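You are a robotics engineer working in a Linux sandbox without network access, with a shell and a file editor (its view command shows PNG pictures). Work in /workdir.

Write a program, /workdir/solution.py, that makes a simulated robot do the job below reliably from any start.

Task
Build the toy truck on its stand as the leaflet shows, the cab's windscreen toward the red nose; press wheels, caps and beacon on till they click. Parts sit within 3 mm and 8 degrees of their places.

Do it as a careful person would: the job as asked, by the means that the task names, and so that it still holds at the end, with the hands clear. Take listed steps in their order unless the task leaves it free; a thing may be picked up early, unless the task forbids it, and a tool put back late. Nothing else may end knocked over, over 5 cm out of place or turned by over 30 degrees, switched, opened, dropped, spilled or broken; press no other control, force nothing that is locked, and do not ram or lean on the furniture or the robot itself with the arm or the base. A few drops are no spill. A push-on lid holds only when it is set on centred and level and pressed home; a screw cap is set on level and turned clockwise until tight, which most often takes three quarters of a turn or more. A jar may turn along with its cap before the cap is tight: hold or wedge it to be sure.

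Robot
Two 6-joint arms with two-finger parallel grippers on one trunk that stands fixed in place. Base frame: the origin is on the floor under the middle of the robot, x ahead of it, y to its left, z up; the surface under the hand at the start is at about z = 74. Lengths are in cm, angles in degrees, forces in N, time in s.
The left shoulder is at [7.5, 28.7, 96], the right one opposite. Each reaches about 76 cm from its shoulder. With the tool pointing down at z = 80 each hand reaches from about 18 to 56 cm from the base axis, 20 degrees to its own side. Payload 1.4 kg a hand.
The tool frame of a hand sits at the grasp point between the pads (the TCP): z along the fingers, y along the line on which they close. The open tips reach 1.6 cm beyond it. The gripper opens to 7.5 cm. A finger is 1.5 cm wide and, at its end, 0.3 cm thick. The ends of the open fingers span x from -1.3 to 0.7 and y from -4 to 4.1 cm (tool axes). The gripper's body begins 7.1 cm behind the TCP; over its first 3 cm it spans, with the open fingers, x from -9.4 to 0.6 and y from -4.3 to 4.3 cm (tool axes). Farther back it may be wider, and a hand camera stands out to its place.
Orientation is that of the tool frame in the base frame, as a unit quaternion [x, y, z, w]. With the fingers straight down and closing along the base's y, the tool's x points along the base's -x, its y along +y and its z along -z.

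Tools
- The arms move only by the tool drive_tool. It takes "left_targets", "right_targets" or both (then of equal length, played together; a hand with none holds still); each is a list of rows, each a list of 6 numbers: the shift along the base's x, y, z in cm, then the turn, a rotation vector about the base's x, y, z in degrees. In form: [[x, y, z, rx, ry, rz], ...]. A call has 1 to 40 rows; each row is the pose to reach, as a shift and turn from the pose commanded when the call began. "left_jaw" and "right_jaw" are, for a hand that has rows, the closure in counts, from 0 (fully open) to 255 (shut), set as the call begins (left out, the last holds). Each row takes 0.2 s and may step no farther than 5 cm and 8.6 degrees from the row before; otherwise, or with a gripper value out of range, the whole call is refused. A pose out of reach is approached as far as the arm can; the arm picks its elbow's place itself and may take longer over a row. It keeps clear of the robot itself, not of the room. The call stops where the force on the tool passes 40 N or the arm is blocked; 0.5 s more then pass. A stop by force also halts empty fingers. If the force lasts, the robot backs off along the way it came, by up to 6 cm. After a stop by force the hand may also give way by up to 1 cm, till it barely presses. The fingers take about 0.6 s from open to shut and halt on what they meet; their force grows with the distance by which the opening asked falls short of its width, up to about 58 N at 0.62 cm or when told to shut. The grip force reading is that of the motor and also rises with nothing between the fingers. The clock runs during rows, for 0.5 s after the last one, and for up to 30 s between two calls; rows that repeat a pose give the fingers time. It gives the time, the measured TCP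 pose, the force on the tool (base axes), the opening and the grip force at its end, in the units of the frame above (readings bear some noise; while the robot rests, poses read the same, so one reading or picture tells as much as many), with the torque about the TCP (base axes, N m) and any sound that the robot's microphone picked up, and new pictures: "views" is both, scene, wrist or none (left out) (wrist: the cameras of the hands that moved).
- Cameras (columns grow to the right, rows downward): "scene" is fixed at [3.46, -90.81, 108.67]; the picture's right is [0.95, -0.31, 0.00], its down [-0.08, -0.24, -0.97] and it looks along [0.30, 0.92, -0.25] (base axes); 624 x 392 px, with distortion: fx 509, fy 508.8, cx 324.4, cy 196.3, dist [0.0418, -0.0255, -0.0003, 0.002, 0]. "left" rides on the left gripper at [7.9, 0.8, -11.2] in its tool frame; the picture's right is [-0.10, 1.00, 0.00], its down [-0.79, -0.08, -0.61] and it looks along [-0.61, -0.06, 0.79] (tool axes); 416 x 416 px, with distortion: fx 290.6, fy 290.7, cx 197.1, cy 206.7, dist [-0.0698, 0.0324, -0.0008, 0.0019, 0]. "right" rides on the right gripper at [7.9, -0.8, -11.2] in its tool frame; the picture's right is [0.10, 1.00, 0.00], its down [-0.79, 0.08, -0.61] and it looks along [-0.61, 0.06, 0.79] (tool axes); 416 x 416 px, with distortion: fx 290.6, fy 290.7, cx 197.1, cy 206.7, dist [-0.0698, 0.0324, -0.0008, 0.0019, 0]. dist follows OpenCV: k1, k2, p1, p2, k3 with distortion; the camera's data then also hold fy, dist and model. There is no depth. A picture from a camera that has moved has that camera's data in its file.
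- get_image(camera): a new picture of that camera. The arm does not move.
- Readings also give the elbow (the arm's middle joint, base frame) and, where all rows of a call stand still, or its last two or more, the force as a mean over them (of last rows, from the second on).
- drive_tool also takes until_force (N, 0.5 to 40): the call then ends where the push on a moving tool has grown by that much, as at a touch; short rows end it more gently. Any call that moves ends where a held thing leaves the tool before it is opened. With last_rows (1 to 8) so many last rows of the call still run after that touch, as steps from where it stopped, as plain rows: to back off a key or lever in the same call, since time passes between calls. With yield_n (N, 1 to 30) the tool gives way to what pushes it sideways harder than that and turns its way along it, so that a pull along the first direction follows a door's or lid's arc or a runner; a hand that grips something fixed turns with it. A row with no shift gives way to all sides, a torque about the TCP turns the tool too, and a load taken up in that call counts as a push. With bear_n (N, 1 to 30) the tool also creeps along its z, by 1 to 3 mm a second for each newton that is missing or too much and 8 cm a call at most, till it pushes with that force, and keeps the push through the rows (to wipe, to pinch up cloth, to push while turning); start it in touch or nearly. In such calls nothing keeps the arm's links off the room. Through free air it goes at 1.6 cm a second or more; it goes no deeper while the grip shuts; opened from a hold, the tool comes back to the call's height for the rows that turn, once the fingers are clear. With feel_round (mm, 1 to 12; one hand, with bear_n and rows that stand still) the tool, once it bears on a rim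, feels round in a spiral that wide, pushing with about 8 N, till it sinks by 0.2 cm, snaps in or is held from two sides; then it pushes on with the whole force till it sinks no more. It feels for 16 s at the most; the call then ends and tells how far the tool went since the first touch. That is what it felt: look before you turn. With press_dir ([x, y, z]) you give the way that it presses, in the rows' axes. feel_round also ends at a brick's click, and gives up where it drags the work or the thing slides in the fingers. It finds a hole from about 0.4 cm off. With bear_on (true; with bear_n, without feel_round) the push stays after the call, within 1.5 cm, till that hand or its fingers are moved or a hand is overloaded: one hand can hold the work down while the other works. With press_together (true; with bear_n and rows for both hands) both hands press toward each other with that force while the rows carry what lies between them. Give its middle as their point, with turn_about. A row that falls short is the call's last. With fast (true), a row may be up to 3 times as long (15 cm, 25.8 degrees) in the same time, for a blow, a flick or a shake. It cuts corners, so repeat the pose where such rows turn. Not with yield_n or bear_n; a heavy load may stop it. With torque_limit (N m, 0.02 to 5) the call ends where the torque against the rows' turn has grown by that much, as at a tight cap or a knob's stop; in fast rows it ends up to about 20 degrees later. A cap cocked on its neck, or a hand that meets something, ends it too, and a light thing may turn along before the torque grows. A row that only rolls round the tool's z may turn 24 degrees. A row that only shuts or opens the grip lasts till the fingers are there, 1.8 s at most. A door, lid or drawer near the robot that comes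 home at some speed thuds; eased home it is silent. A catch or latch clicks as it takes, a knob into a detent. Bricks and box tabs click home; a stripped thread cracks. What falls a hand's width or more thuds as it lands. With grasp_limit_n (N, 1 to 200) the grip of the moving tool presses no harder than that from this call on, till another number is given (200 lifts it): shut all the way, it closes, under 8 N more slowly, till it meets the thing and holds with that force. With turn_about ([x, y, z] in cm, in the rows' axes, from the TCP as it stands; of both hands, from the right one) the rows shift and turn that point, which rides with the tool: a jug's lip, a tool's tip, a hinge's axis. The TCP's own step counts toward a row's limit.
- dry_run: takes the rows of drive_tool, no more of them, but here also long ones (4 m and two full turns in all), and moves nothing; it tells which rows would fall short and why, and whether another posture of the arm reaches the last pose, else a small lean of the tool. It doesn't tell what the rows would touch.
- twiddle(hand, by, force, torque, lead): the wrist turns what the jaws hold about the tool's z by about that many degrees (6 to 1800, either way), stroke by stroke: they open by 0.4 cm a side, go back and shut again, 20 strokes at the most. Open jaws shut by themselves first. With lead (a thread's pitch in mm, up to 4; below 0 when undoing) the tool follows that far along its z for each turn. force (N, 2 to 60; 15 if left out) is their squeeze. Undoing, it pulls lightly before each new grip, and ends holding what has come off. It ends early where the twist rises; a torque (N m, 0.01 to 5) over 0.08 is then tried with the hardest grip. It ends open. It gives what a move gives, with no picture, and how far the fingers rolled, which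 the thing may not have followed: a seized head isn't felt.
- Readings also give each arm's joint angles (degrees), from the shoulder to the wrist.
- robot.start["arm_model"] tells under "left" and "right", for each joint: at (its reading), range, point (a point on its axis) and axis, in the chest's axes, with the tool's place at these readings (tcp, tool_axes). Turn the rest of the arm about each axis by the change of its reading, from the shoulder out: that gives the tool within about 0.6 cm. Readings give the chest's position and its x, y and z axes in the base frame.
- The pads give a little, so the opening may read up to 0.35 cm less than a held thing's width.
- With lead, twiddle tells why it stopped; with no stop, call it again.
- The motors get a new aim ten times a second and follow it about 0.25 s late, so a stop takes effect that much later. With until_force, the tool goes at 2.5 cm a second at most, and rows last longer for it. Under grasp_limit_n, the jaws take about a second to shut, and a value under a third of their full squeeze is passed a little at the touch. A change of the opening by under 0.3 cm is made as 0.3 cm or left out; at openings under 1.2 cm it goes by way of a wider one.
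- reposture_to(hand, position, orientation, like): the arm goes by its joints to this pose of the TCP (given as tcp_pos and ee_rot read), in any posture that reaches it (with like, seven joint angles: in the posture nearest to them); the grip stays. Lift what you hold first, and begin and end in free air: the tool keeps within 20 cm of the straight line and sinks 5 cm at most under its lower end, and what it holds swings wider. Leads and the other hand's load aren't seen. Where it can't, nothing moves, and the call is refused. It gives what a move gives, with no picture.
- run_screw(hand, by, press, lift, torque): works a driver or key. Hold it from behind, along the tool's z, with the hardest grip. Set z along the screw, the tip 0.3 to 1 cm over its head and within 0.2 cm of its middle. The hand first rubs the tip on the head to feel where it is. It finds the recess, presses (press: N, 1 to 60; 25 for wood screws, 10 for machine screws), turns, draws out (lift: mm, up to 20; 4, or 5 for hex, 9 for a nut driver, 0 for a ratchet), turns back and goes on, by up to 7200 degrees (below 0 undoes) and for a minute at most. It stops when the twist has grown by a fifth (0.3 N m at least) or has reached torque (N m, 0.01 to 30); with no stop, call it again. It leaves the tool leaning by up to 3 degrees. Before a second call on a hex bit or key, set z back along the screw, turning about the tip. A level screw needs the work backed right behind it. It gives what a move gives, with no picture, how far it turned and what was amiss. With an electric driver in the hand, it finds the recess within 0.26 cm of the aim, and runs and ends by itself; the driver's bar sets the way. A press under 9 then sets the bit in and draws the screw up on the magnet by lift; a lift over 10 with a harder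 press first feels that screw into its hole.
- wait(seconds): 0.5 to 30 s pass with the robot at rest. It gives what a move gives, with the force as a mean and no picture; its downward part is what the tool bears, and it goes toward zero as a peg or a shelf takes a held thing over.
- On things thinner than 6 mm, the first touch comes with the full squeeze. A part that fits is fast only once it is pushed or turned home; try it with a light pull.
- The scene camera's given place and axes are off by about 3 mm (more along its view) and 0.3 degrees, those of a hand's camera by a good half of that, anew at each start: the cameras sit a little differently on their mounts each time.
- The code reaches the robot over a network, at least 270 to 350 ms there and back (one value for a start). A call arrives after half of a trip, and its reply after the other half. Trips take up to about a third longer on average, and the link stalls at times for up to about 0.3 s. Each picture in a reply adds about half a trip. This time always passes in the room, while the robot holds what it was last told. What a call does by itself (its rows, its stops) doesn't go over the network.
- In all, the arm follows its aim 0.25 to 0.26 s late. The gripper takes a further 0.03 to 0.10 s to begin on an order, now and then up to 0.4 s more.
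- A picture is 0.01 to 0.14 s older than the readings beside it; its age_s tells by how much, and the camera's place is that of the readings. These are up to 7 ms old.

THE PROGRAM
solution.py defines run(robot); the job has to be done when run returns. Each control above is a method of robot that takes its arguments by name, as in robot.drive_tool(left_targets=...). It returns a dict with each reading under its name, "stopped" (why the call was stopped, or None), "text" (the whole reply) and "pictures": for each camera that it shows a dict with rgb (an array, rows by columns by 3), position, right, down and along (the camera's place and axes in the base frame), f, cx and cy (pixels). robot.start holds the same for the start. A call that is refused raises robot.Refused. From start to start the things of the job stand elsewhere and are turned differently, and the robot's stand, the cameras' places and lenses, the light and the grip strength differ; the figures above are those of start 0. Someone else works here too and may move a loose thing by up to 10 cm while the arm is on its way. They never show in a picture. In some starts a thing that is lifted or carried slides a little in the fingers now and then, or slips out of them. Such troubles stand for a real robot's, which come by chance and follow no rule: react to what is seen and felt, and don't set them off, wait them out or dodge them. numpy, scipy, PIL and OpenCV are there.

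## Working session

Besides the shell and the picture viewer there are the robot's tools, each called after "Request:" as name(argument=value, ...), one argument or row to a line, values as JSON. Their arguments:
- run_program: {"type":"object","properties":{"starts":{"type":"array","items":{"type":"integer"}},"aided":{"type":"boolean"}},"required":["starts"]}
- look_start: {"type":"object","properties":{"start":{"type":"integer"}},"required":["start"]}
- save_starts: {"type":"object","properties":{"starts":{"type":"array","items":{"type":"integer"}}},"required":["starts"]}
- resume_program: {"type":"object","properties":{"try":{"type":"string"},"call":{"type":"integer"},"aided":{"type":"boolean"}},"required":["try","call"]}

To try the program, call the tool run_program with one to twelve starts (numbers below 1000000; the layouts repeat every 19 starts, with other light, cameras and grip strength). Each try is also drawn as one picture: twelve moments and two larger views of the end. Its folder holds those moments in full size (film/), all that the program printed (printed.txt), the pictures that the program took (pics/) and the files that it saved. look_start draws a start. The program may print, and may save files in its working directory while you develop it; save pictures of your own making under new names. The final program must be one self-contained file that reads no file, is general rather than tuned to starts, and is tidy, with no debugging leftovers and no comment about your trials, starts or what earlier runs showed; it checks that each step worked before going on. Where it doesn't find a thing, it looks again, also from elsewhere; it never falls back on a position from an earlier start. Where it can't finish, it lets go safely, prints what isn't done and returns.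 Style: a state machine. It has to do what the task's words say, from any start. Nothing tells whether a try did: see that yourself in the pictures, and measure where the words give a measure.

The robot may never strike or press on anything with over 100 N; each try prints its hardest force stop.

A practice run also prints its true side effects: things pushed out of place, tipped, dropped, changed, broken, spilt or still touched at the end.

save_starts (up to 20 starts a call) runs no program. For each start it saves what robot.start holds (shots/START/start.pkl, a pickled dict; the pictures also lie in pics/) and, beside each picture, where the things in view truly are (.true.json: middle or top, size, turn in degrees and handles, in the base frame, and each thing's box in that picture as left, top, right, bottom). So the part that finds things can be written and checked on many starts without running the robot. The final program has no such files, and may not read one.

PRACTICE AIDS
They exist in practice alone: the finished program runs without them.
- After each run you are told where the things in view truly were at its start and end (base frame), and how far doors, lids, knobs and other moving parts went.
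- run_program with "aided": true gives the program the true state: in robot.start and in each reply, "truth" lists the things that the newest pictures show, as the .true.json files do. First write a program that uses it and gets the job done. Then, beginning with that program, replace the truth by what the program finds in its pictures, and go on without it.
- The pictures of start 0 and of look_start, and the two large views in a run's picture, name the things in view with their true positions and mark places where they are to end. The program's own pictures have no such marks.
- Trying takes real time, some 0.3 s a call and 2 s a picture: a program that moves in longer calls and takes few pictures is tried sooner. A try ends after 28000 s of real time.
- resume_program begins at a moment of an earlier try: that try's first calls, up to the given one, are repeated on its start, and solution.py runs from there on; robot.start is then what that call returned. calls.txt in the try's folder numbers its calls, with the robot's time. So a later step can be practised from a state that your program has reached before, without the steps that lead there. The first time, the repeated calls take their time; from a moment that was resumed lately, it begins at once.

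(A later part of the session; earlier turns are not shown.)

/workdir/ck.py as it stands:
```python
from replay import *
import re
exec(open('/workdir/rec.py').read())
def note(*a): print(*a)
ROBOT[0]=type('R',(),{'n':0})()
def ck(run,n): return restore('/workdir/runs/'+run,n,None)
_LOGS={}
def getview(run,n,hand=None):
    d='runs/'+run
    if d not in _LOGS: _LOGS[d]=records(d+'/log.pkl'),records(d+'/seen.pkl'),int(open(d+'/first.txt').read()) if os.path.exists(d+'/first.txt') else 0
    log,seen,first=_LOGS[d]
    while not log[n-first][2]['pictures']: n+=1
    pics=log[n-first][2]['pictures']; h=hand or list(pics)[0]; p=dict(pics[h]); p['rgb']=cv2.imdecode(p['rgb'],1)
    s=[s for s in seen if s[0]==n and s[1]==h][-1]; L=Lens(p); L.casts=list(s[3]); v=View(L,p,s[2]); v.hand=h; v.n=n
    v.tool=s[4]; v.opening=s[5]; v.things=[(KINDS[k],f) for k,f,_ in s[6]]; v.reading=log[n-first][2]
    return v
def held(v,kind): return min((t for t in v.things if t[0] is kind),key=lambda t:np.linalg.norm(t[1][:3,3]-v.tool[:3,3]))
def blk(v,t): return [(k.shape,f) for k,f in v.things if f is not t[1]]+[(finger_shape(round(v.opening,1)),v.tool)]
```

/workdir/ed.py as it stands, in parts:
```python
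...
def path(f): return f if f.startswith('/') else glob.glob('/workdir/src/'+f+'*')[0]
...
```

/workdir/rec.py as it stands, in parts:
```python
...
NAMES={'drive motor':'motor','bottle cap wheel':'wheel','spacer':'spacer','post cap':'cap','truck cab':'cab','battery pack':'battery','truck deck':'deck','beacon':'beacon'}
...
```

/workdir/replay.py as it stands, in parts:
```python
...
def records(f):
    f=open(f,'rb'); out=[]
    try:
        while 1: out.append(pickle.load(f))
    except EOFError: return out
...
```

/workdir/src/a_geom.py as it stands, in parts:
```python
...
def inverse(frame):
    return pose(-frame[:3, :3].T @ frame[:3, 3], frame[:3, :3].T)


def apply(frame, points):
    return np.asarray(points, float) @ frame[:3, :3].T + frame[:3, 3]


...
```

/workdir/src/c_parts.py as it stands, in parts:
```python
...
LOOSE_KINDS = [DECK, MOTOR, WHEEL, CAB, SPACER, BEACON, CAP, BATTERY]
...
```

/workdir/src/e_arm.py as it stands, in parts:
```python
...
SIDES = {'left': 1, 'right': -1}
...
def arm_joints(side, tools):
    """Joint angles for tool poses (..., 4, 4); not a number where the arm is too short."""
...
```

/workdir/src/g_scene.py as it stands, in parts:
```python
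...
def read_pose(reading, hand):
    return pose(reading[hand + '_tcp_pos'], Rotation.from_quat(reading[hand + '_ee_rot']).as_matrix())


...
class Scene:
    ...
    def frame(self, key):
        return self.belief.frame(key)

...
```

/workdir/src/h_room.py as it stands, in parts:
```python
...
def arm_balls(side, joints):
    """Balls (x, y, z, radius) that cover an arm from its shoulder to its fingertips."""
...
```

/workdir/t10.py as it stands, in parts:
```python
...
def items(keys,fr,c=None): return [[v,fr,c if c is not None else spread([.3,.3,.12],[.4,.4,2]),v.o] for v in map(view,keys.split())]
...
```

```bash
cd /workdir; export OMP_NUM_THREADS=1 OPENBLAS_NUM_THREADS=1; cat > t37.py <<'E'
from replay import *
import glob
rows=[]
for d in sorted(glob.glob('runs/01[3-6]*')):
    if not os.path.exists(d+'/log.pkl'): continue
    log=records(d+'/log.pkl'); mn=99; last=None
    for i,(n,kw,r) in enumerate(log):
        if 'left_tcp_pos' not in r: continue
        J={h:arm_joints(s,read_pose(r,h)) for h,s in SIDES.items()}
        a,b=arm_balls(1,J['left']),arm_balls(-1,J['right'])
        D=(np.linalg.norm(a[:,None,:3]-b[:,:3],axis=2)-a[:,3:]-b[:,3]); g=D.min()
        l=[l for l in r['text'].split('\n') if 'out of reach' in l]
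        if l:
            w=l[0].split('(')[1][:70]
            if last is None or abs(g-last)>0.3: print(d,i,w,'gap %.1f'%g,np.unravel_index(D.argmin(),D.shape))
            last=g
        elif g<mn: mn=g; at=(i,np.unravel_index(D.argmin(),D.shape))
    print(d,'min free gap %.1f'%mn,at)
E
python3 t37.py | sed 's/np.int64//g'; python3 - <<'E'
import cv2,numpy as np,glob
ims=[cv2.resize(cv2.imread(sorted(glob.glob(f'/workdir/shots/{s}/pics/*scene.png'))[0]),(400,251)) for s in range(19)]+[np.zeros((251,400,3),np.uint8)]
cv2.imwrite('/workdir/v/a.png',np.vstack([np.hstack(ims[i:i+4]) for i in range(0,20,4)]))
E
```

```text
runs/013_start12 min free gap 24.8 (2, ((11), (17)))
runs/014_start12 min free gap 12.1 (9, ((18), (11)))
runs/014_start18 min free gap 9.8 (23, ((11), (19)))
runs/014_start3 min free gap 5.2 (66, ((20), (11)))
runs/014_start7 min free gap 9.2 (32, ((18), (11)))
runs/015_start12 min free gap 7.4 (342, ((20), (11)))
runs/015_start18 min free gap 7.2 (37, ((20), (11)))
runs/015_start3 min free gap 8.7 (327, ((11), (19)))
runs/015_start5 min free gap 11.7 (325, ((18), (11)))
runs/015_start7 min free gap 5.6 (492, ((20), (11)))
runs/015_start8 min free gap 11.8 (45, ((11), (17)))
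runs/016_start0 min free gap 12.4 (9, ((18), (11)))
runs/016_start1 23 row 13: the arm would meet the other arm; short by 1.2 cm and 6.0 degr gap 3.9 ((18), (21))
runs/016_start1 320 row 1: the arm would meet the other arm; short by 3.3 cm and 7.0 degre gap 4.5 ((11), (19))
runs/016_start1 min free gap 4.5 (312, ((24), (21)))
runs/016_start2 min free gap 9.1 (23, ((18), (21)))
runs/016_start3 min free gap 9.8 (21, ((11), (19)))
runs/016_start4 min free gap 10.2 (23, ((11), (19)))
runs/016_start5 min free gap 16.8 (11, ((18), (11)))
runs/016_start6 min free gap 12.4 (11, ((18), (11)))
runs/016_start7 min free gap 10.4 (21, ((11), (19)))
runs/016_start8 min free gap 12.5 (9, ((18), (11)))
runs/016_start9 min free gap 9.6 (13, ((20), (11)))
```

View /workdir/v/a.png

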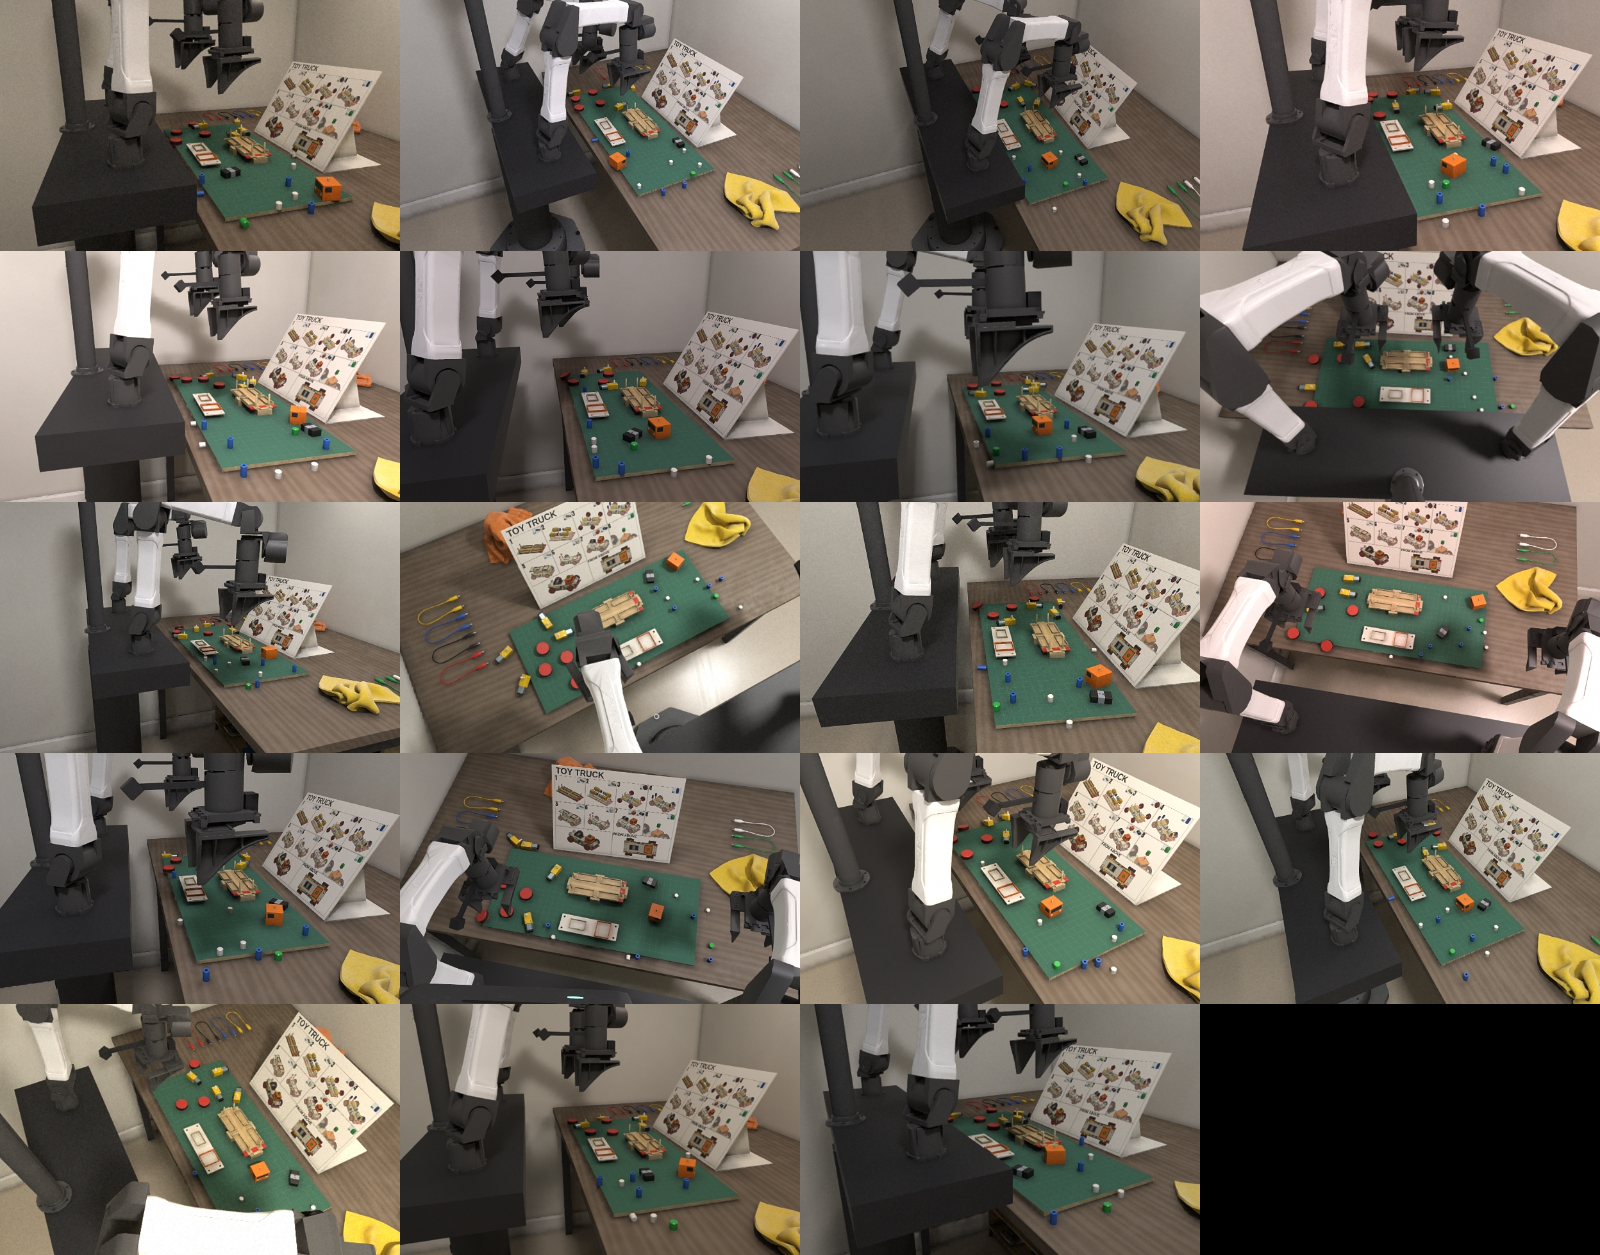

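```bash
cd /workdir; export OMP_NUM_THREADS=1 OPENBLAS_NUM_THREADS=1; cat > t38.py <<'E'
from ck import *
import sys
for s in map(int,sys.argv[2:]):
    run='%s_start%d'%(sys.argv[1],s)
    ns=sorted(int(os.path.basename(f)[:-4]) for f in glob.glob('runs/%s/ck/[0-9]*.pkl'%run))
    n=[k for k in ns if k>5][0]
    job,state=ck(run,n); sc=job.scene
    T={}
    for _,_,r in records('runs/%s/log.pkl'%run)[:n+1]:
        tr=r.get('truth') or []; tr=tr.get('things',[]) if isinstance(tr,dict) else tr
        for t in tr:
            if t['name'] in NAMES: T[NAMES[t['name']],tuple(np.round(t['centre']))]=t
    T=[(k[0],np.array(t['centre']),t) for k,t in T.items()]
    M=inverse(sc.frame(sc.mat))
    th=[(t,apply(sc.frame(t),t.shape.middle)) for t in sc.things if not t.fitted]
    print(run,n,'truth',' '.join('%s%d'%(k.name[:3],sum(x[0]==k.name for x in T)) for k in LOOSE_KINDS),'hints',[(k.name[:3],*np.round(p[:2]).astype(int).tolist()) for k,p in sc.hints])
    for k,c,t in T:
        if not any(x.kind.name==k and np.linalg.norm(p-c)<1.5 for x,p in th): print('   missed',k,c,'mat',apply(M,c).round(1),'size',t.get('size'))
    for x,p in th:
        if not any(x.kind.name==k and np.linalg.norm(p-c)<1.5 for k,c,t in T): print('   extra',x,p.round(1),'mat',apply(M,p).round(1),'n',x.sightings,'q%.2f'%x.quality,'zz%.1f'%sc.frame(x)[2,2])
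E
python3 t38.py 016 0 2 3 4 5 6 7 8 9
```

```text
016_start0 6 truth dec1 mot4 whe4 cab1 spa4 bea0 cap1 bat1 hints []
   missed motor [36.8 27.  76.7] mat [-33.1  -6.3   1.6] size [6.3, 2.2, 3.2]
   missed motor [45.  12.2 76.7] mat [-18.6   2.4   1.6] size [6.3, 2.2, 3.2]
   missed motor [55.2 33.3 75.6] mat [-40.   11.9   0.5] size [6.3, 2.2, 3.2]
   missed motor [50.2 14.5 76.7] mat [-21.    7.5   1.6] size [6.3, 2.2, 3.2]
   missed spacer [ 21.6 -25.3  74.6] mat [ 19.6 -19.9  -0.5] size [1.3, 1.3, 2.3]
   missed spacer [ 23.7 -21.1  76.2] mat [ 15.4 -17.9   1.1] size [1.3, 1.3, 2.3]
   missed spacer [ 41.7 -39.2  75.1] mat [32.9  0.6  0. ] size [1.3, 1.3, 2.3]
   missed spacer [ 42.7 -28.6  76.2] mat [22.3  1.3  1.1] size [1.3, 1.3, 2.3]
   missed deck [29.  -3.5 76.6] mat [ -2.4 -13.2   1.5] size [18.6, 5.6, 1.0]
   missed cab [ 48.2 -35.5  77.3] mat [29.   7.   2.2] size [4.0, 4.6, 4.4]
   missed battery [ 31.9 -18.9  75.9] mat [12.9 -9.8  0.8] size [4.6, 2.6, 1.7]
   missed wheel [26.7 21.5 75.9] mat [-27.3 -16.2   0.8] size [4.2, 4.2, 1.6]
   missed wheel [24.2 11.  75.9] mat [-16.7 -18.4   0.8] size [4.2, 4.2, 1.6]
   missed wheel [36.5 34.7 74.8] mat [-40.8  -6.8  -0.3] size [4.2, 4.2, 1.6]
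   missed wheel [35.8 16.  75.9] mat [-22.1  -7.    0.8] size [4.2, 4.2, 1.6]
   missed cap [55.7 -9.7 74.9] mat [ 3.  13.7 -0.2] size [1.3, 1.3, 1.4]
016_start2 6 truth dec1 mot4 whe4 cab1 spa3 bea0 cap3 bat1 hints []
   missed motor [40.5 22.4 76.7] mat [-29.3   2.    1.6] size [6.3, 2.2, 3.2]
   missed motor [38.9  9.5 76.7] mat [-16.4   0.6   1.6] size [6.3, 2.2, 3.2]
   missed motor [49.5 22.6 76.4] mat [-29.6  11.    1.3] size [6.3, 2.2, 3.2]
   missed motor [45.5  7.1 76.7] mat [-14.    7.2   1.6] size [6.3, 2.2, 3.2]
   missed spacer [ 24.8 -29.3  76.2] mat [ 22.6 -13.    1.1] size [1.3, 1.3, 2.3]
   missed spacer [ 20.4 -34.1  76.2] mat [ 27.5 -17.3   1.1] size [1.3, 1.3, 2.3]
   missed spacer [ 39.2 -42.3  76.2] mat [35.4  1.6  1.1] size [1.3, 1.3, 2.3]
   missed deck [24.  -8.5 76.6] mat [  1.8 -14.1   1.5] size [18.6, 5.6, 1.0]
   missed cab [ 32.6 -28.9  77.3] mat [22.1 -5.2  2.2] size [4.0, 4.6, 4.4]
   missed battery [ 44.  -32.   75.9] mat [25.1  6.2  0.8] size [4.6, 2.6, 1.7]
   missed wheel [23.9 28.3 74.8] mat [-35.  -14.6  -0.3] size [4.2, 4.2, 1.6]
   missed wheel [22.3  6.4 75.9] mat [-13.  -16.    0.8] size [4.2, 4.2, 1.6]
   missed wheel [34.  28.9 74.8] mat [-35.7  -4.6  -0.3] size [4.2, 4.2, 1.6]
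   missed wheel [30.8 11.  75.9] mat [-17.8  -7.5   0.8] size [4.2, 4.2, 1.6]
   missed cap [ 21.9 -21.7  75.8] mat [ 15.1 -16.    0.7] size [1.3, 1.3, 1.4]
   missed cap [ 39.1 -25.8  75.8] mat [18.9  1.3  0.7] size [1.3, 1.3, 1.4]
   missed cap [ 39.3 -38.4  75.8] mat [31.5  1.6  0.7] size [1.3, 1.3, 1.4]
016_start3 6 truth dec1 mot4 whe4 cab1 spa4 bea0 cap1 bat1 hints []
   missed motor [46.8 33.3 76.7] mat [-31.2   8.6   1.6] size [6.3, 2.2, 3.2]
   missed motor [45.2 17.8 76.7] mat [-15.8   6.6   1.6] size [6.3, 2.2, 3.2]
   missed motor [41.  39.1 75.6] mat [-37.2   2.9   0.5] size [6.3, 2.2, 3.2]
   missed motor [29.1 20.9 76.7] mat [-19.2  -9.4   1.6] size [6.3, 2.2, 3.2]
   missed spacer [ 44.9 -23.4  76.2] mat [25.4  5.5  1.1] size [1.3, 1.3, 2.3]
   missed spacer [ 43.7 -19.7  76.2] mat [21.7  4.3  1.1] size [1.3, 1.3, 2.3]
   missed spacer [ 33.  -34.2  75.1] mat [36.  -6.7  0. ] size [1.3, 1.3, 2.3]
   missed spacer [ 25.7 -29.5  76.2] mat [ 31.1 -13.9   1.1] size [1.3, 1.3, 2.3]
   missed deck [24.   1.5 76.6] mat [  0.1 -14.9   1.5] size [18.6, 5.6, 1.0]
   missed cab [ 33.  -19.7  77.3] mat [21.5 -6.4  2.2] size [4.0, 4.6, 4.4]
   missed battery [ 47.9 -11.1  75.9] mat [13.2  8.7  0.8] size [4.6, 2.6, 1.7]
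   missed wheel [24.2 38.6 74.8] mat [-37.  -13.9  -0.3] size [4.2, 4.2, 1.6]
   missed wheel [22.4 16.2 75.9] mat [-14.7 -16.2   0.8] size [4.2, 4.2, 1.6]
   missed wheel [31.1 34.4 75.9] mat [-32.7  -7.1   0.8] size [4.2, 4.2, 1.6]
   missed wheel [21.1 31.4 75.9] mat [-29.9 -17.2   0.8] size [4.2, 4.2, 1.6]
   missed cap [ 36.  -14.   75.8] mat [15.8 -3.2  0.7] size [1.3, 1.3, 1.4]
016_start4 6 truth dec1 mot4 whe4 cab1 spa4 bea0 cap1 bat1 hints []
   missed motor [38.  28.  75.6] mat [-36.6  -2.6   0.5] size [6.3, 2.2, 3.2]
   missed motor [45.2  6.1 76.7] mat [-14.5   4.1   1.6] size [6.3, 2.2, 3.2]
   missed motor [49.1 19.9 76.7] mat [-28.2   8.4   1.6] size [6.3, 2.2, 3.2]
   missed motor [50.3  9.3 76.7] mat [-17.6   9.3   1.6] size [6.3, 2.2, 3.2]
   missed spacer [ 24.4 -23.9  76.2] mat [ 15.  -17.3   1.1] size [1.3, 1.3, 2.3]
   missed spacer [ 47.7 -40.2  76.2] mat [31.8  5.6  1.1] size [1.3, 1.3, 2.3]
   missed spacer [ 27.3 -44.4  75.1] mat [ 35.6 -14.9   0. ] size [1.3, 1.3, 2.3]
   missed spacer [ 27.7 -34.8  76.2] mat [ 26.  -14.3   1.1] size [1.3, 1.3, 2.3]
   missed deck [29.  -8.5 76.6] mat [ -0.3 -12.4   1.5] size [18.6, 5.6, 1.0]
   missed cab [ 49.6 -24.8  77.3] mat [16.5  7.8  2.2] size [4.0, 4.6, 4.4]
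   missed battery [ 49.  -32.   75.9] mat [23.7  7.1  0.8] size [4.6, 2.6, 1.7]
   missed wheel [28.  20.  75.9] mat [-28.8 -12.7   0.8] size [4.2, 4.2, 1.6]
   missed wheel [24.5 28.  74.8] mat [-36.9 -16.1  -0.3] size [4.2, 4.2, 1.6]
   missed wheel [34.4 19.3 75.9] mat [-28.   -6.4   0.8] size [4.2, 4.2, 1.6]
   missed wheel [38.  10.  75.9] mat [-18.6  -3.    0.8] size [4.2, 4.2, 1.6]
   missed cap [ 22.2 -31.3  74.6] mat [ 22.3 -19.7  -0.5] size [1.3, 1.3, 1.4]
016_start5 6 truth dec1 mot4 whe4 cab1 spa4 bea0 cap1 bat1 hints []
   missed motor [49.8 39.8 75.6] mat [-40.7  -3.4   0.5] size [6.3, 2.2, 3.2]
   missed motor [46.6 16.1 76.7] mat [-16.9  -6.    1.6] size [6.3, 2.2, 3.2]
   missed motor [40.2 32.9 76.7] mat [-33.5 -12.8   1.6] size [6.3, 2.2, 3.2]
   missed motor [60.3 19.3 76.7] mat [-20.5   7.6   1.6] size [6.3, 2.2, 3.2]
   missed spacer [38.  13.9 76.2] mat [-14.5 -14.5   1.1] size [1.3, 1.3, 2.3]
   missed spacer [ 35.6 -11.5  76.2] mat [ 11.  -16.3   1.1] size [1.3, 1.3, 2.3]
   missed spacer [ 34.2 -29.1  76.2] mat [ 28.6 -17.2   1.1] size [1.3, 1.3, 2.3]
   missed spacer [ 38.8 -32.3  76.2] mat [ 31.7 -12.5   1.1] size [1.3, 1.3, 2.3]
   missed deck [39.   1.5 76.6] mat [ -2.1 -13.2   1.5] size [18.6, 5.6, 1.0]
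   missed cab [ 51.7 -18.6  77.3] mat [17.7  0.   2.2] size [4.0, 4.6, 4.4]
   missed battery [ 44.9 -19.2  75.9] mat [18.4 -6.8  0.8] size [4.6, 2.6, 1.7]
   missed wheel [33.  32.8 75.7] mat [-33.2 -20.    0.6] size [4.2, 4.2, 1.6]
   missed wheel [35.1 23.4 75.9] mat [-23.9 -17.7   0.8] size [4.2, 4.2, 1.6]
   missed wheel [49.6 30.2 75.9] mat [-31.1  -3.4   0.8] size [4.2, 4.2, 1.6]
   missed wheel [45.8 21.  75.9] mat [-21.8  -6.9   0.8] size [4.2, 4.2, 1.6]
   missed cap [ 35.4 -19.6  75.8] mat [ 19.1 -16.2   0.7] size [1.3, 1.3, 1.4]
016_start6 6 truth dec1 mot4 whe4 cab1 spa4 bea0 cap2 bat1 hints []
   missed motor [63.1 34.  76.7] mat [-27.7  12.    1.6] size [6.3, 2.2, 3.2]
   missed motor [57.8 27.6 76.7] mat [-21.4   6.6   1.6] size [6.3, 2.2, 3.2]
   missed motor [60.5 42.6 76.2] mat [-36.4   9.6   1.1] size [6.3, 2.2, 3.2]
   missed motor [37.5 25.9 76.7] mat [-20.2 -13.8   1.6] size [6.3, 2.2, 3.2]
   missed spacer [ 56.  -11.4  76.2] mat [17.5  3.9  1.1] size [1.3, 1.3, 2.3]
   missed spacer [ 34.7 -12.5  76.2] mat [ 18.1 -17.4   1.1] size [1.3, 1.3, 2.3]
   missed spacer [ 47.6 -27.3  76.2] mat [33.2 -4.9  1.1] size [1.3, 1.3, 2.3]
   missed spacer [ 40.2 -26.5  76.2] mat [ 32.2 -12.2   1.1] size [1.3, 1.3, 2.3]
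   missed deck [39.   6.5 76.6] mat [ -0.8 -12.7   1.5] size [18.6, 5.6, 1.0]
   missed cab [ 48.8 -12.2  77.3] mat [18.1 -3.3  2.2] size [4.0, 4.6, 4.4]
   missed battery [ 59.  -17.   75.9] mat [23.2  6.8  0.8] size [4.6, 2.6, 1.7]
   missed wheel [37.3 36.5 75.9] mat [-30.8 -13.7   0.8] size [4.2, 4.2, 1.6]
   missed wheel [38.4 42.6 74.8] mat [-36.9 -12.5  -0.3] size [4.2, 4.2, 1.6]
   missed wheel [47.3 39.8 75.9] mat [-33.9  -3.6   0.8] size [4.2, 4.2, 1.6]
   missed wheel [45.8 26.  75.9] mat [-20.1  -5.5   0.8] size [4.2, 4.2, 1.6]
   missed cap [ 31.4 -15.5  74.7] mat [ 21.  -20.8  -0.4] size [1.3, 1.3, 1.4]
   missed cap [ 32.7 -26.1  74.6] mat [ 31.7 -19.7  -0.5] size [1.3, 1.3, 1.4]
016_start7 6 truth dec1 mot4 whe4 cab1 spa3 bea0 cap2 bat1 hints []
   missed motor [44.8 28.2 76.7] mat [-27.    5.1   1.6] size [6.3, 2.2, 3.2]
   missed motor [37.5 16.3 76.7] mat [-14.9  -1.9   1.6] size [6.3, 2.2, 3.2]
   missed motor [26.3 38.8 75.6] mat [-37.  -13.8   0.5] size [6.3, 2.2, 3.2]
   missed motor [45.2 19.5 76.7] mat [-18.3   5.7   1.6] size [6.3, 2.2, 3.2]
   missed spacer [ 30.9 -15.2  76.2] mat [16.8 -7.4  1.1] size [1.3, 1.3, 2.3]
   missed spacer [ 32.1 -33.2  75.1] mat [34.8 -5.6  0. ] size [1.3, 1.3, 2.3]
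   missed spacer [ 20.8 -33.9  75.1] mat [ 35.9 -16.9   0. ] size [1.3, 1.3, 2.3]
   missed deck [24.   1.5 76.6] mat [  0.4 -14.9   1.5] size [18.6, 5.6, 1.0]
   missed cab [ 36.5 -16.5  77.3] mat [18.  -1.8  2.2] size [4.0, 4.6, 4.4]
   missed battery [ 44.9 -16.2  75.9] mat [17.4  6.6  0.8] size [4.6, 2.6, 1.7]
   missed wheel [18.7 35.2 75.9] mat [-33.1 -21.3   0.8] size [4.2, 4.2, 1.6]
   missed wheel [20.8 18.3 75.9] mat [-16.3 -18.6   0.8] size [4.2, 4.2, 1.6]
   missed wheel [38.3 38.8 74.8] mat [-37.4  -1.8  -0.3] size [4.2, 4.2, 1.6]
   missed wheel [38.6 27.  75.9] mat [-25.6  -1.1   0.8] size [4.2, 4.2, 1.6]
   missed cap [ 33.5 -21.5  75.8] mat [23.1 -4.6  0.7] size [1.3, 1.3, 1.4]
   missed cap [ 40.6 -16.3  75.8] mat [17.6  2.3  0.7] size [1.3, 1.3, 1.4]
016_start8 6 truth dec1 mot4 whe4 cab1 spa4 bea0 cap1 bat1 hints []
   missed motor [50.2 34.7 75.6] mat [-36.6   3.    0.5] size [6.3, 2.2, 3.2]
   missed motor [29.7 15.4 76.7] mat [-17.7 -17.9   1.6] size [6.3, 2.2, 3.2]
   missed motor [40.5 26.  76.7] mat [-28.   -6.9   1.6] size [6.3, 2.2, 3.2]
   missed motor [55.2 14.5 76.7] mat [-16.3   7.6   1.6] size [6.3, 2.2, 3.2]
   missed spacer [ 54.  -35.5  76.2] mat [33.7  5.4  1.1] size [1.3, 1.3, 2.3]
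   missed spacer [ 32.4 -19.8  76.2] mat [ 17.6 -15.9   1.1] size [1.3, 1.3, 2.3]
   missed spacer [ 38.2 -40.1  75.1] mat [ 38.  -10.5   0. ] size [1.3, 1.3, 2.3]
   missed spacer [ 47.3 -26.8  76.2] mat [24.9 -1.1  1.1] size [1.3, 1.3, 2.3]
   missed deck [34.  -3.5 76.6] mat [  1.3 -14.    1.5] size [18.6, 5.6, 1.0]
   missed cab [ 53.5 -20.1  77.3] mat [18.3  5.2  2.2] size [4.0, 4.6, 4.4]
   missed battery [ 42.5 -22.8  75.9] mat [20.8 -5.9  0.8] size [4.6, 2.6, 1.7]
   missed wheel [33.7 31.3 75.6] mat [-33.5 -13.6   0.5] size [4.2, 4.2, 1.6]
   missed wheel [30.  22.2 75.9] mat [-24.5 -17.5   0.8] size [4.2, 4.2, 1.6]
   missed wheel [60.7 30.7 74.8] mat [-32.3  13.4  -0.3] size [4.2, 4.2, 1.6]
   missed wheel [42.9 15.7 75.9] mat [-17.7  -4.7   0.8] size [4.2, 4.2, 1.6]
   missed cap [ 36.3 -23.4  75.8] mat [ 21.3 -12.1   0.7] size [1.3, 1.3, 1.4]
016_start9 6 truth dec1 mot4 whe4 cab1 spa4 bea0 cap1 bat1 hints []
   missed motor [61.8 45.1 75.6] mat [-36.9   5.4   0.5] size [6.3, 2.2, 3.2]
   missed motor [58.8 24.5 76.7] mat [-16.5   1.5   1.6] size [6.3, 2.2, 3.2]
   missed motor [50.  43.5 76. ] mat [-35.9  -6.4   0.9] size [6.3, 2.2, 3.2]
   missed motor [66.1 28.2 76.7] mat [-19.9   9.    1.6] size [6.3, 2.2, 3.2]
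   missed spacer [ 58.8 -10.3  76.2] mat [18.3 -0.1  1.1] size [1.3, 1.3, 2.3]
   missed spacer [ 49.8 -12.3  76.2] mat [19.9 -9.2  1.1] size [1.3, 1.3, 2.3]
   missed spacer [ 52.  -33.   75.1] mat [40.6 -7.9 -0. ] size [1.3, 1.3, 2.3]
   missed spacer [ 51.3 -27.1  76.2] mat [34.7 -8.4  1.1] size [1.3, 1.3, 2.3]
   missed deck [44.   6.5 76.6] mat [  0.8 -14.1   1.5] size [18.6, 5.6, 1.0]
   missed cab [ 64.6 -21.4  77.3] mat [29.6  5.2  2.2] size [4.0, 4.6, 4.4]
   missed battery [ 64.1 -11.1  75.9] mat [19.3  5.2  0.8] size [4.6, 2.6, 1.7]
   missed wheel [51.3 27.2 75.9] mat [-19.5  -5.9   0.8] size [4.2, 4.2, 1.6]
   missed wheel [42.5 27.7 75.9] mat [-20.4 -14.6   0.8] size [4.2, 4.2, 1.6]
   missed wheel [50.8 35.  75.9] mat [-27.3  -6.    0.8] size [4.2, 4.2, 1.6]
   missed wheel [57.6 32.8 75.9] mat [-24.8   0.7   0.8] size [4.2, 4.2, 1.6]
   missed cap [ 54.1 -12.3  75.8] mat [20.1 -4.9  0.7] size [1.3, 1.3, 1.4]
```

```bash
cd /workdir; cat src/d_vision.py
```

```text
# ---------------------------------------------------------------- vision

MAT_TINT = np.array([-0.42, -0.17, np.log(110)])
MARGIN = 10


def chroma(rgb):
    """Log ratios of red and blue to green."""
    logs = np.log(rgb + 4)
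    return logs[..., 0] - logs[..., 1], logs[..., 2] - logs[..., 1]


def colour_shares(rgb):
    """For balanced colours, how far each pixel belongs to each of COLOURS (0 to 1)."""
    a, b = chroma(rgb)
    light = rgb.mean(axis=-1)
    lit = ramp(rgb.max(axis=-1), 22, 40)
    neutral = ramp(np.hypot(a - 0.01, b), 0.2, 0.1)
    shares = {
        'any': np.ones_like(a),
        'mat': ramp(a, -0.12, -0.26) * ramp(b, -0.42, -0.32) * ramp(b, 0.12, 0.0),
        'wood': ramp(a, -0.16, -0.02) * ramp(a, 0.42, 0.3) * ramp(b, -0.14, -0.22) * ramp(b, -0.7, -0.55) * lit,
        'red': ramp(a, 0.3, 0.5) * ramp(b + 0.15 * a, -0.36, -0.2) * lit,
        'orange': ramp(a, 0.24, 0.38) * ramp(b + 0.15 * a, -0.2, -0.36) * lit,
        'yellow': ramp(b, -0.45, -0.65) * ramp(a, -0.2, -0.05) * ramp(a, 0.42, 0.3) * lit,
        'blue': ramp(b, 0.1, 0.28) * ramp(a, -0.03, -0.16),
        'green': ramp(b, -0.27, -0.4) * ramp(a, -0.25, -0.42) * lit,
        'white': neutral * ramp(light, 45, 80),
        'bright': neutral * ramp(light, 90, 115),
        'grey': ramp(np.hypot(a + 0.05, b), 0.26, 0.14) * ramp(light, 25, 45),
        'black': ramp(np.hypot(a, b), 0.34, 0.18) * ramp(light, 100, 75),
    }
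    return np.stack([shares[name] for name in COLOURS], axis=-1).astype(np.float32)


class Lens:
    """Takes distortion, colour cast and exposure out of one camera's pictures, going by the green mat."""

    def __init__(self, picture):
        height, width = picture['rgb'].shape[:2]
        self.f = picture['f']
        self.centre = np.array([picture['cx'], picture['cy']]) + MARGIN
        given = np.array([[self.f, 0, picture['cx']], [0, picture.get('fy', self.f), picture['cy']], [0, 0, 1]])
        ideal = np.array([[self.f, 0, self.centre[0]], [0, self.f, self.centre[1]], [0, 0, 1]])
        self.size = (width + 2 * MARGIN, height + 2 * MARGIN)
        self.maps = cv2.initUndistortRectifyMap(given, np.array(picture.get('dist', np.zeros(5)), float), None,
                                                ideal, self.size, cv2.CV_32FC1)
        self.inside = ((self.maps[0] > 3) & (self.maps[0] < width - 4)
                       & (self.maps[1] > 3) & (self.maps[1] < height - 4))
        self.casts = []

    def develop(self, picture):
        rgb = cv2.remap(picture['rgb'].astype(np.float32), *self.maps, cv2.INTER_CUBIC,
                        borderMode=cv2.BORDER_REPLICATE).clip(0, 255)
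        coarse = cv2.resize(rgb, None, fx=0.25, fy=0.25, interpolation=cv2.INTER_AREA)
        a, b = chroma(coarse)
        on_mat = (a < -0.22) & (coarse[..., 1] > 50) & (np.abs(b + 0.17) < 0.22)
        if on_mat.mean() > 0.04:
            self.casts.append([np.median(a[on_mat]), np.median(b[on_mat]), np.log(np.percentile(coarse[on_mat, 1], 80))])
        red, blue, light = np.median(self.casts[-15:], axis=0) - MAT_TINT if self.casts else np.zeros(3)
        return rgb * np.exp(-light - np.array([red, 0, blue])).astype(np.float32)


class View:
    """A picture and the pose of its camera."""

    def __init__(self, lens, picture, camera):
        self.lens, self.camera = lens, camera
        self.rgb = lens.develop(picture)
        self.smooth = cv2.GaussianBlur(self.rgb, (0, 0), 0.6)
        self.shares = colour_shares(self.smooth)
        light = np.log(self.rgb.clip(0).sum(axis=2) + 10)
        self.ridges = cv2.GaussianBlur(light, (0, 0), 0.7) - cv2.GaussianBlur(light, (0, 0), 1.6)
        self.bare = cv2.erode(colour_shares(cv2.blur(self.rgb, (5, 5)))[..., COLOURS.index('mat')], np.ones((5, 5)))

    def share(self, colour):
        return self.shares[..., COLOURS.index(colour)]

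    def project(self, points):
        local = apply(inverse(self.camera), points)
        return self.lens.centre + self.lens.f * local[..., :2] / np.maximum(local[..., 2:], 0.5)

    def rays(self, pixels):
        flat = (np.asarray(pixels, float) - self.lens.centre) / self.lens.f
        return unit(np.concatenate([flat, np.ones_like(flat[..., :1])], axis=-1)) @ self.camera[:3, :3].T

    def on_level(self, pixels, height):
        rays, eye = self.rays(pixels), self.camera[:3, 3]
        return eye + rays * (height - eye[2]) / np.minimum(rays[..., 2:], -1e-3)

    def sees(self, points, others=()):
        """Which points lie in the picture with nothing known in front of them."""
        pixels = np.round(self.project(points)).astype(int)
        seen = ((pixels >= 0) & (pixels < self.lens.size)).all(axis=1)
        seen &= (points - self.camera[:3, 3]) @ self.camera[:3, 2] > 1
        seen[seen] = self.lens.inside[pixels[seen, 1], pixels[seen, 0]]
        eye = self.camera[:3, 3]
        rays = unit(points - eye)
        for shape, frame in others:
            to_middle = apply(frame, shape.middle) - eye
            near = seen & (to_middle @ to_middle - (rays @ to_middle) ** 2 < (shape.radius + 0.2) ** 2)
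            if near.any():
                back = inverse(frame)
                seen[near] = ~shape.hides(apply(back, eye), apply(back, points[near]), grow=0.05, short=0.2)
        return seen


def sample(image, pixels):
    return cv2.remap(image, pixels[..., 0].astype(np.float32), pixels[..., 1].astype(np.float32),
                     cv2.INTER_LINEAR, borderMode=cv2.BORDER_REPLICATE)


class Edges:
    """The edge points of a shape that a view should show, and what it shows across each of them."""

    STEP = 0.5

    def __init__(self, view, shape, frame, reach, others=()):
        self.view = view
        eye = apply(inverse(frame), view.camera[:3, 3])
        sight = eye - shape.points
        left, right = (sight * shape.left).sum(axis=1) > 0, (sight * shape.right).sum(axis=1) > 0
        index = np.flatnonzero((left != right) | (left & shape.sharp))
        index = index[view.sees(apply(frame, shape.points[index]), others)]
        if len(index):
            index = index[~shape.hides(eye, shape.points[index], grow=-0.01)]
        self.points, self.weights = shape.points[index], shape.weights[index]
        if not len(index):
            return
        self.pixels = view.project(apply(frame, self.points))
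        along = view.project(apply(frame, self.points + 0.01 * shape.tangents[index])) - self.pixels
        along = unit(along)
        rightward = np.c_[-along[:, 1], along[:, 0]]
        left, right = left[index], right[index]
        self.normals = np.where(left[:, None], rightward, -rightward)
        inner = np.where(left, shape.colours[index, 0], shape.colours[index, 1])
        outer = np.where(left & right, shape.colours[index, 1], -1)
        beside = view.rays(self.pixels + 1.5 * self.normals) @ frame[:3, :3]
        before_own = outer < 0
        before_own[before_own] = shape.hides(eye, eye + 200 * beside[before_own])
        outer[before_own] = 0
        self.telling = np.where((outer < 0) & (inner > 0) | shape.telling[index], 1.0, 0.1) * self.weights
        self.telling[inner == COLOURS.index('black')] *= 0.35
        self.along, self.inner, self.outer = along, inner, outer
        if reach:
            self.scan(reach)

    def best_shifts(self, radius, count=1):
        """The shifts (px) of all points together at which the colours beside them suit best."""
        chosen = np.flatnonzero((self.inner > 0) & (self.telling > 0.5 * self.weights))
        chosen = chosen[::max(1, len(chosen) // 250)]
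        if not len(chosen):
            return np.zeros((1, 2))
        steps = np.arange(-int(radius / 2), int(radius / 2) + 1) * 2
        shifts = np.stack(np.meshgrid(steps, steps), axis=-1).reshape(-1, 2)
        shares = []
        for side in (-2.5, 2.5):
            pixels = np.round(self.pixels[chosen] + side * self.normals[chosen]).astype(int) + shifts[:, None]
            pixels = pixels.clip(0, np.array(self.view.lens.size) - 1)
            shares.append(self.view.shares[pixels[..., 1], pixels[..., 0], self.inner[chosen]])
        scores = (shares[0] * (1 - shares[1])) @ self.weights[chosen] * (1 - 0.1 * (shifts ** 2).sum(axis=1) / radius ** 2)
        best = []
        for _ in range(count):
            best.append(shifts[scores.argmax()])
            scores[np.linalg.norm(shifts - best[-1], axis=1) < 7] = -1
        return np.array(best)

    def scan(self, reach):
        """Finds the colour steps across each point and rates how well they suit its faces."""
        along, inner, outer = self.along, self.inner, self.outer
        pad = 5
        steps = np.arange(-int(reach / self.STEP) - pad, int(reach / self.STEP) + pad + 1) * self.STEP
        line = self.pixels[:, None] + steps[None, :, None] * self.normals[:, None]
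        rgb = sum(sample(self.view.rgb, line + k * along[:, None]) for k in (-1, 0, 1)) / 3
        change = rgb[:, 4:] + rgb[:, 3:-1] - rgb[:, 1:-3] - rgb[:, :-4]
        level = cv2.blur(rgb.mean(axis=2), (13, 1))[:, 2:-2] + 25
        grey = change.mean(axis=2)
        strength = np.sqrt(0.5 * grey ** 2 + 1.5 * ((change - grey[..., None]) ** 2).sum(axis=2))
        before, here, after = (strength[:, pad - 2 + k:strength.shape[1] - pad + 2 + k] for k in (-1, 0, 1))
        bend = np.minimum(before - 2 * here + after, -1e-6)
        self.offsets = steps[pad:-pad] + self.STEP * np.clip(0.5 * (before - after) / bend, -0.5, 0.5)
        contrast = here / level[:, pad - 2:level.shape[1] - pad + 2]
        column, row = np.moveaxis(np.round(line).astype(int).clip(0, np.array(self.view.lens.size) - 1), -1, 0)
        own, other = (self.view.shares[row, column, colour[:, None]] for colour in (inner, np.maximum(outer, 0)))
        middle = rgb.shape[1] // 2
        self.telling = self.telling * (0.15 + 0.85 * ramp(rgb[:, middle - 5:middle + 6].max(axis=(1, 2)), 35, 75))
        count = here.shape[1]
        within = np.maximum(own[:, :count], own[:, 2:count + 2])
        beyond = np.where((outer < 0)[:, None], 1 - 0.85 * np.minimum(own[:, -count:], own[:, -count - 2:-2]),
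                          np.maximum(other[:, -count:], other[:, -count - 2:-2]))
        beyond = np.where(((inner == 0) & (outer < 0))[:, None], 1, beyond)
        self.steps = ((here >= before) & (here > after)) * ramp(contrast, 0.05, 0.3)
        self.ratings = self.steps * (0.15 + 0.85 * within * beyond)

    def found(self, frame):
        """Per point: how clear a step, of whatever colours, lies within a pixel of it."""
        moved = ((self.view.project(apply(frame, self.points)) - self.pixels) * self.normals).sum(axis=1)
        return (np.minimum(2 * self.steps, 1) * ramp(np.abs(self.offsets - moved[:, None]), 1.1, 0.6)).max(axis=1)

    def match(self, frame, width):
        """Per point: how far the best step lies from it (px), its rating, and the gain of a twist."""
        world = apply(frame, self.points)
        moved = ((self.view.project(world) - self.pixels) * self.normals).sum(axis=1)
        gaps = self.offsets - moved[:, None]
        ratings = self.ratings / (1 + (gaps / width) ** 2) ** 2
        best = np.arange(len(gaps)), ratings.argmax(axis=1)
        local = apply(inverse(self.view.camera), world)
        depth = local[:, 2:]
        slope = np.c_[self.normals, -(self.normals * local[:, :2]).sum(axis=1, keepdims=True) / depth]
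        slope = (self.view.lens.f * slope / depth) @ self.view.camera[:3, :3].T
        return gaps[best], ratings[best], np.c_[slope, np.cross(world - frame[:3, 3], slope)]


class Lines(Edges):
    """The stretches of the mat's grid that a view should show, and the bright ridges across each of them."""

    def __init__(self, view, grid, frame, reach, others=()):
        self.view = view
        ends = view.project(apply(frame, grid.spots[:, [0, -1]]))
        normals = unit((ends[:, 1] - ends[:, 0])[:, ::-1] * [-1, 1])
        beside = view.project(apply(frame, grid.points + np.cross(EZ, grid.tangents))) - ends.mean(axis=1)
        telling = ramp(np.abs((beside * normals).sum(axis=1)), 5, 11) * ramp(np.linalg.norm(ends[:, 1] - ends[:, 0], axis=1), 4, 20)
        index = np.flatnonzero((telling > 0.15) & view.sees(apply(frame, grid.points)))
        index = index[view.sees(apply(frame, grid.spots[index, ::8].reshape(-1, 3)), others).reshape(-1, 3).all(axis=1)]
        if len(index):
            index = index[sample(view.bare, view.project(apply(frame, grid.spots[index]))).min(axis=1) > 0.5]
        self.points, self.spots, self.lengthwise = grid.points[index], grid.spots[index], grid.tangents[index, 0] > 0
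        self.trace, self.normals, self.telling = view.project(apply(frame, self.spots)), normals[index], telling[index]
        self.pixels, self.weights = self.trace[:, 8], 6 * self.telling
        if reach and len(index):
            self.scan(reach)

    def ridges(self, pixels):
        """The mean ridge along each stretch, for pixels by stretch, spot and step."""
        return sample(self.view.ridges, pixels.reshape(len(pixels), -1, 2)).reshape(pixels.shape[:3]).mean(axis=1)

    def nearest_shift(self, frame):
        """The shift of the grid in its plane, by half a square at most, that lays it on the ridges."""
        shift, steps = np.zeros(3), np.linspace(-1, 1, 51)
        for across, chosen in ((EX, ~self.lengthwise), (EY, self.lengthwise)):
            if chosen.any():
                spots = apply(frame, self.spots[chosen][:, :, None] + steps[:, None] * across)
                profile = self.telling[chosen] @ self.ridges(self.view.project(spots)).clip(0, 0.03) ** 2
                shift += across * steps[cv2.GaussianBlur(profile[None], (0, 1), 2.5).argmax()]
        return shift

    def contrast(self):
        """How far the ridges on the lines stand out from the grain beside them, for the fainter way of lines."""
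        profiles = self.ridges(self.trace[:, :, None] + np.array([0, -6, -4, 4, 6])[:, None] * self.normals[:, None, None])
        ways = [way for way in (self.lengthwise, ~self.lengthwise) if way.sum() > 3]
        ridge = min((np.average(profiles[way, 0].clip(-0.03, 0.03), weights=self.telling[way]) for way in ways), default=0)
        return ridge / (1.5 * np.median(np.abs(profiles[:, 1:])))

    def scan(self, reach):
        steps = np.arange(-int(reach / self.STEP) - 1, int(reach / self.STEP) + 2) * self.STEP
        profiles = self.ridges(self.trace[:, :, None] + steps[:, None] * self.normals[:, None, None])
        before, here, after = profiles[:, :-2], profiles[:, 1:-1], profiles[:, 2:]
        bend = np.minimum(before - 2 * here + after, -1e-9)
        self.offsets = steps[1:-1] + self.STEP * np.clip(0.5 * (before - after) / bend, -0.5, 0.5)
        self.steps = self.ratings = ((here >= before) & (here > after)) * ramp(here, 0.004, 0.016) * ramp(here, 0.16, 0.1)


def scanner(shape):
    return Lines if shape is GRID else Edges


class Fit:
    """The pose of a shape that best suits the edges in some views and a prior guess.

    quality is the share of the expected edge that was found with its colours, and support its amount;
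    match is the share that was found with any colours.
    """

    NOISE = 1.0

    def __init__(self, shape, guess, covariance, views, others=(), widths=(6, 3, 1.5, 0.8), start=None):
        self.frame = guess if start is None else start
        prior = np.linalg.inv(covariance)
        self.information = np.zeros((6, 6))
        self.quality = self.match = self.support = self.expected = 0.0
        for width in widths:
            scans = [scanner(shape)(view, shape, self.frame, 2 * width + 1.5, others) for view in views]
            scans = [scan for scan in scans if len(scan.points)]
            if not scans:
                break
            for _ in range(4):
                gaps, ratings, gains = (np.concatenate(part) for part in
                                        zip(*(scan.match(self.frame, width) for scan in scans)))
                shares = np.concatenate([scan.weights for scan in scans])
                weights = shares * ratings / (self.NOISE ** 2 + 0.25 * width ** 2)
                self.information = gains.T @ (gains * weights[:, None])
                pull = gains.T @ (weights * gaps) + prior @ twist_between(self.frame, guess)
                self.frame = twisted(self.frame, np.linalg.solve(self.information + prior, pull))
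            telling = np.concatenate([scan.telling for scan in scans])
            self.support, self.expected = (telling * ratings).sum(), telling.sum()
            self.quality = self.support / self.expected
            self.match = telling @ np.concatenate([scan.found(self.frame) for scan in scans]) / self.expected
        self.covariance = np.linalg.inv(self.information + prior)
        change = twist_between(guess, self.frame)
        self.pull = prior @ change
        self.surprise = change @ self.pull



def silhouette(view, shape, frame, mask, value, corner=(0, 0), rim=0):
    """Paints a shape's outline into a mask whose first pixel lies at the given corner."""
    for solid in shape.solids:
        corners = apply(frame, solid.corners)
        if ((corners - view.camera[:3, 3]) @ view.camera[:3, 2]).max() > 1:
            hull = cv2.convexHull(np.round(4 * (view.project(corners) - corner)).clip(-9000, 9000).astype(np.int32))
            cv2.fillConvexPoly(mask, hull, value, shift=2)
            if rim:
                cv2.polylines(mask, [hull], True, value, rim, shift=2)


class Patch:
    """The part of a picture round a pixel that has the colours of one kind of part."""

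    def __init__(self, view, kind, pixel, others):
        self.view, self.shape = view, kind.shape
        radius = 1.7 * kind.shape.radius * view.lens.f / np.linalg.norm(view.on_level(pixel, MAT_LEVEL + 1) - view.camera[:3, 3])
        self.corner = np.maximum(np.round(pixel - radius - 4), 0).astype(int)
        window = tuple(slice(low, int(middle + radius + 5)) for low, middle in zip(self.corner[::-1], pixel[::-1]))
        colours = {solid.colours[0] for solid in kind.shape.solids} - {'any'}
        self.clear = view.lens.inside[window].astype(np.uint8)
        for shape, frame in others:
            if shape.radius < 20:
                silhouette(view, shape, frame, self.clear, 0, self.corner)
        self.own = np.max([view.share(colour)[window] for colour in colours], axis=0) * self.clear
        key = ((view.share(kind.colour)[window] > 0.5) * self.clear).astype(np.uint8)
        count, labels, stats, middles = cv2.connectedComponentsWithStats(key)
        apart = np.linalg.norm(middles[1:] + self.corner - pixel, axis=1) - np.sqrt(stats[1:, cv2.CC_STAT_AREA])
        self.key = labels == (1 + apart.argmin() if count > 1 else -1)

    def overlap(self, frame):
        """How well the shape at this pose covers the patch, and the patch fills it (0 to 1)."""
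        mask = np.zeros(self.clear.shape, np.uint8)
        silhouette(self.view, self.shape, frame, mask, 1, self.corner)
        mask = (mask & self.clear) > 0
        return self.own[mask].sum() / (mask.sum() + (self.key & ~mask).sum() + 1)
```

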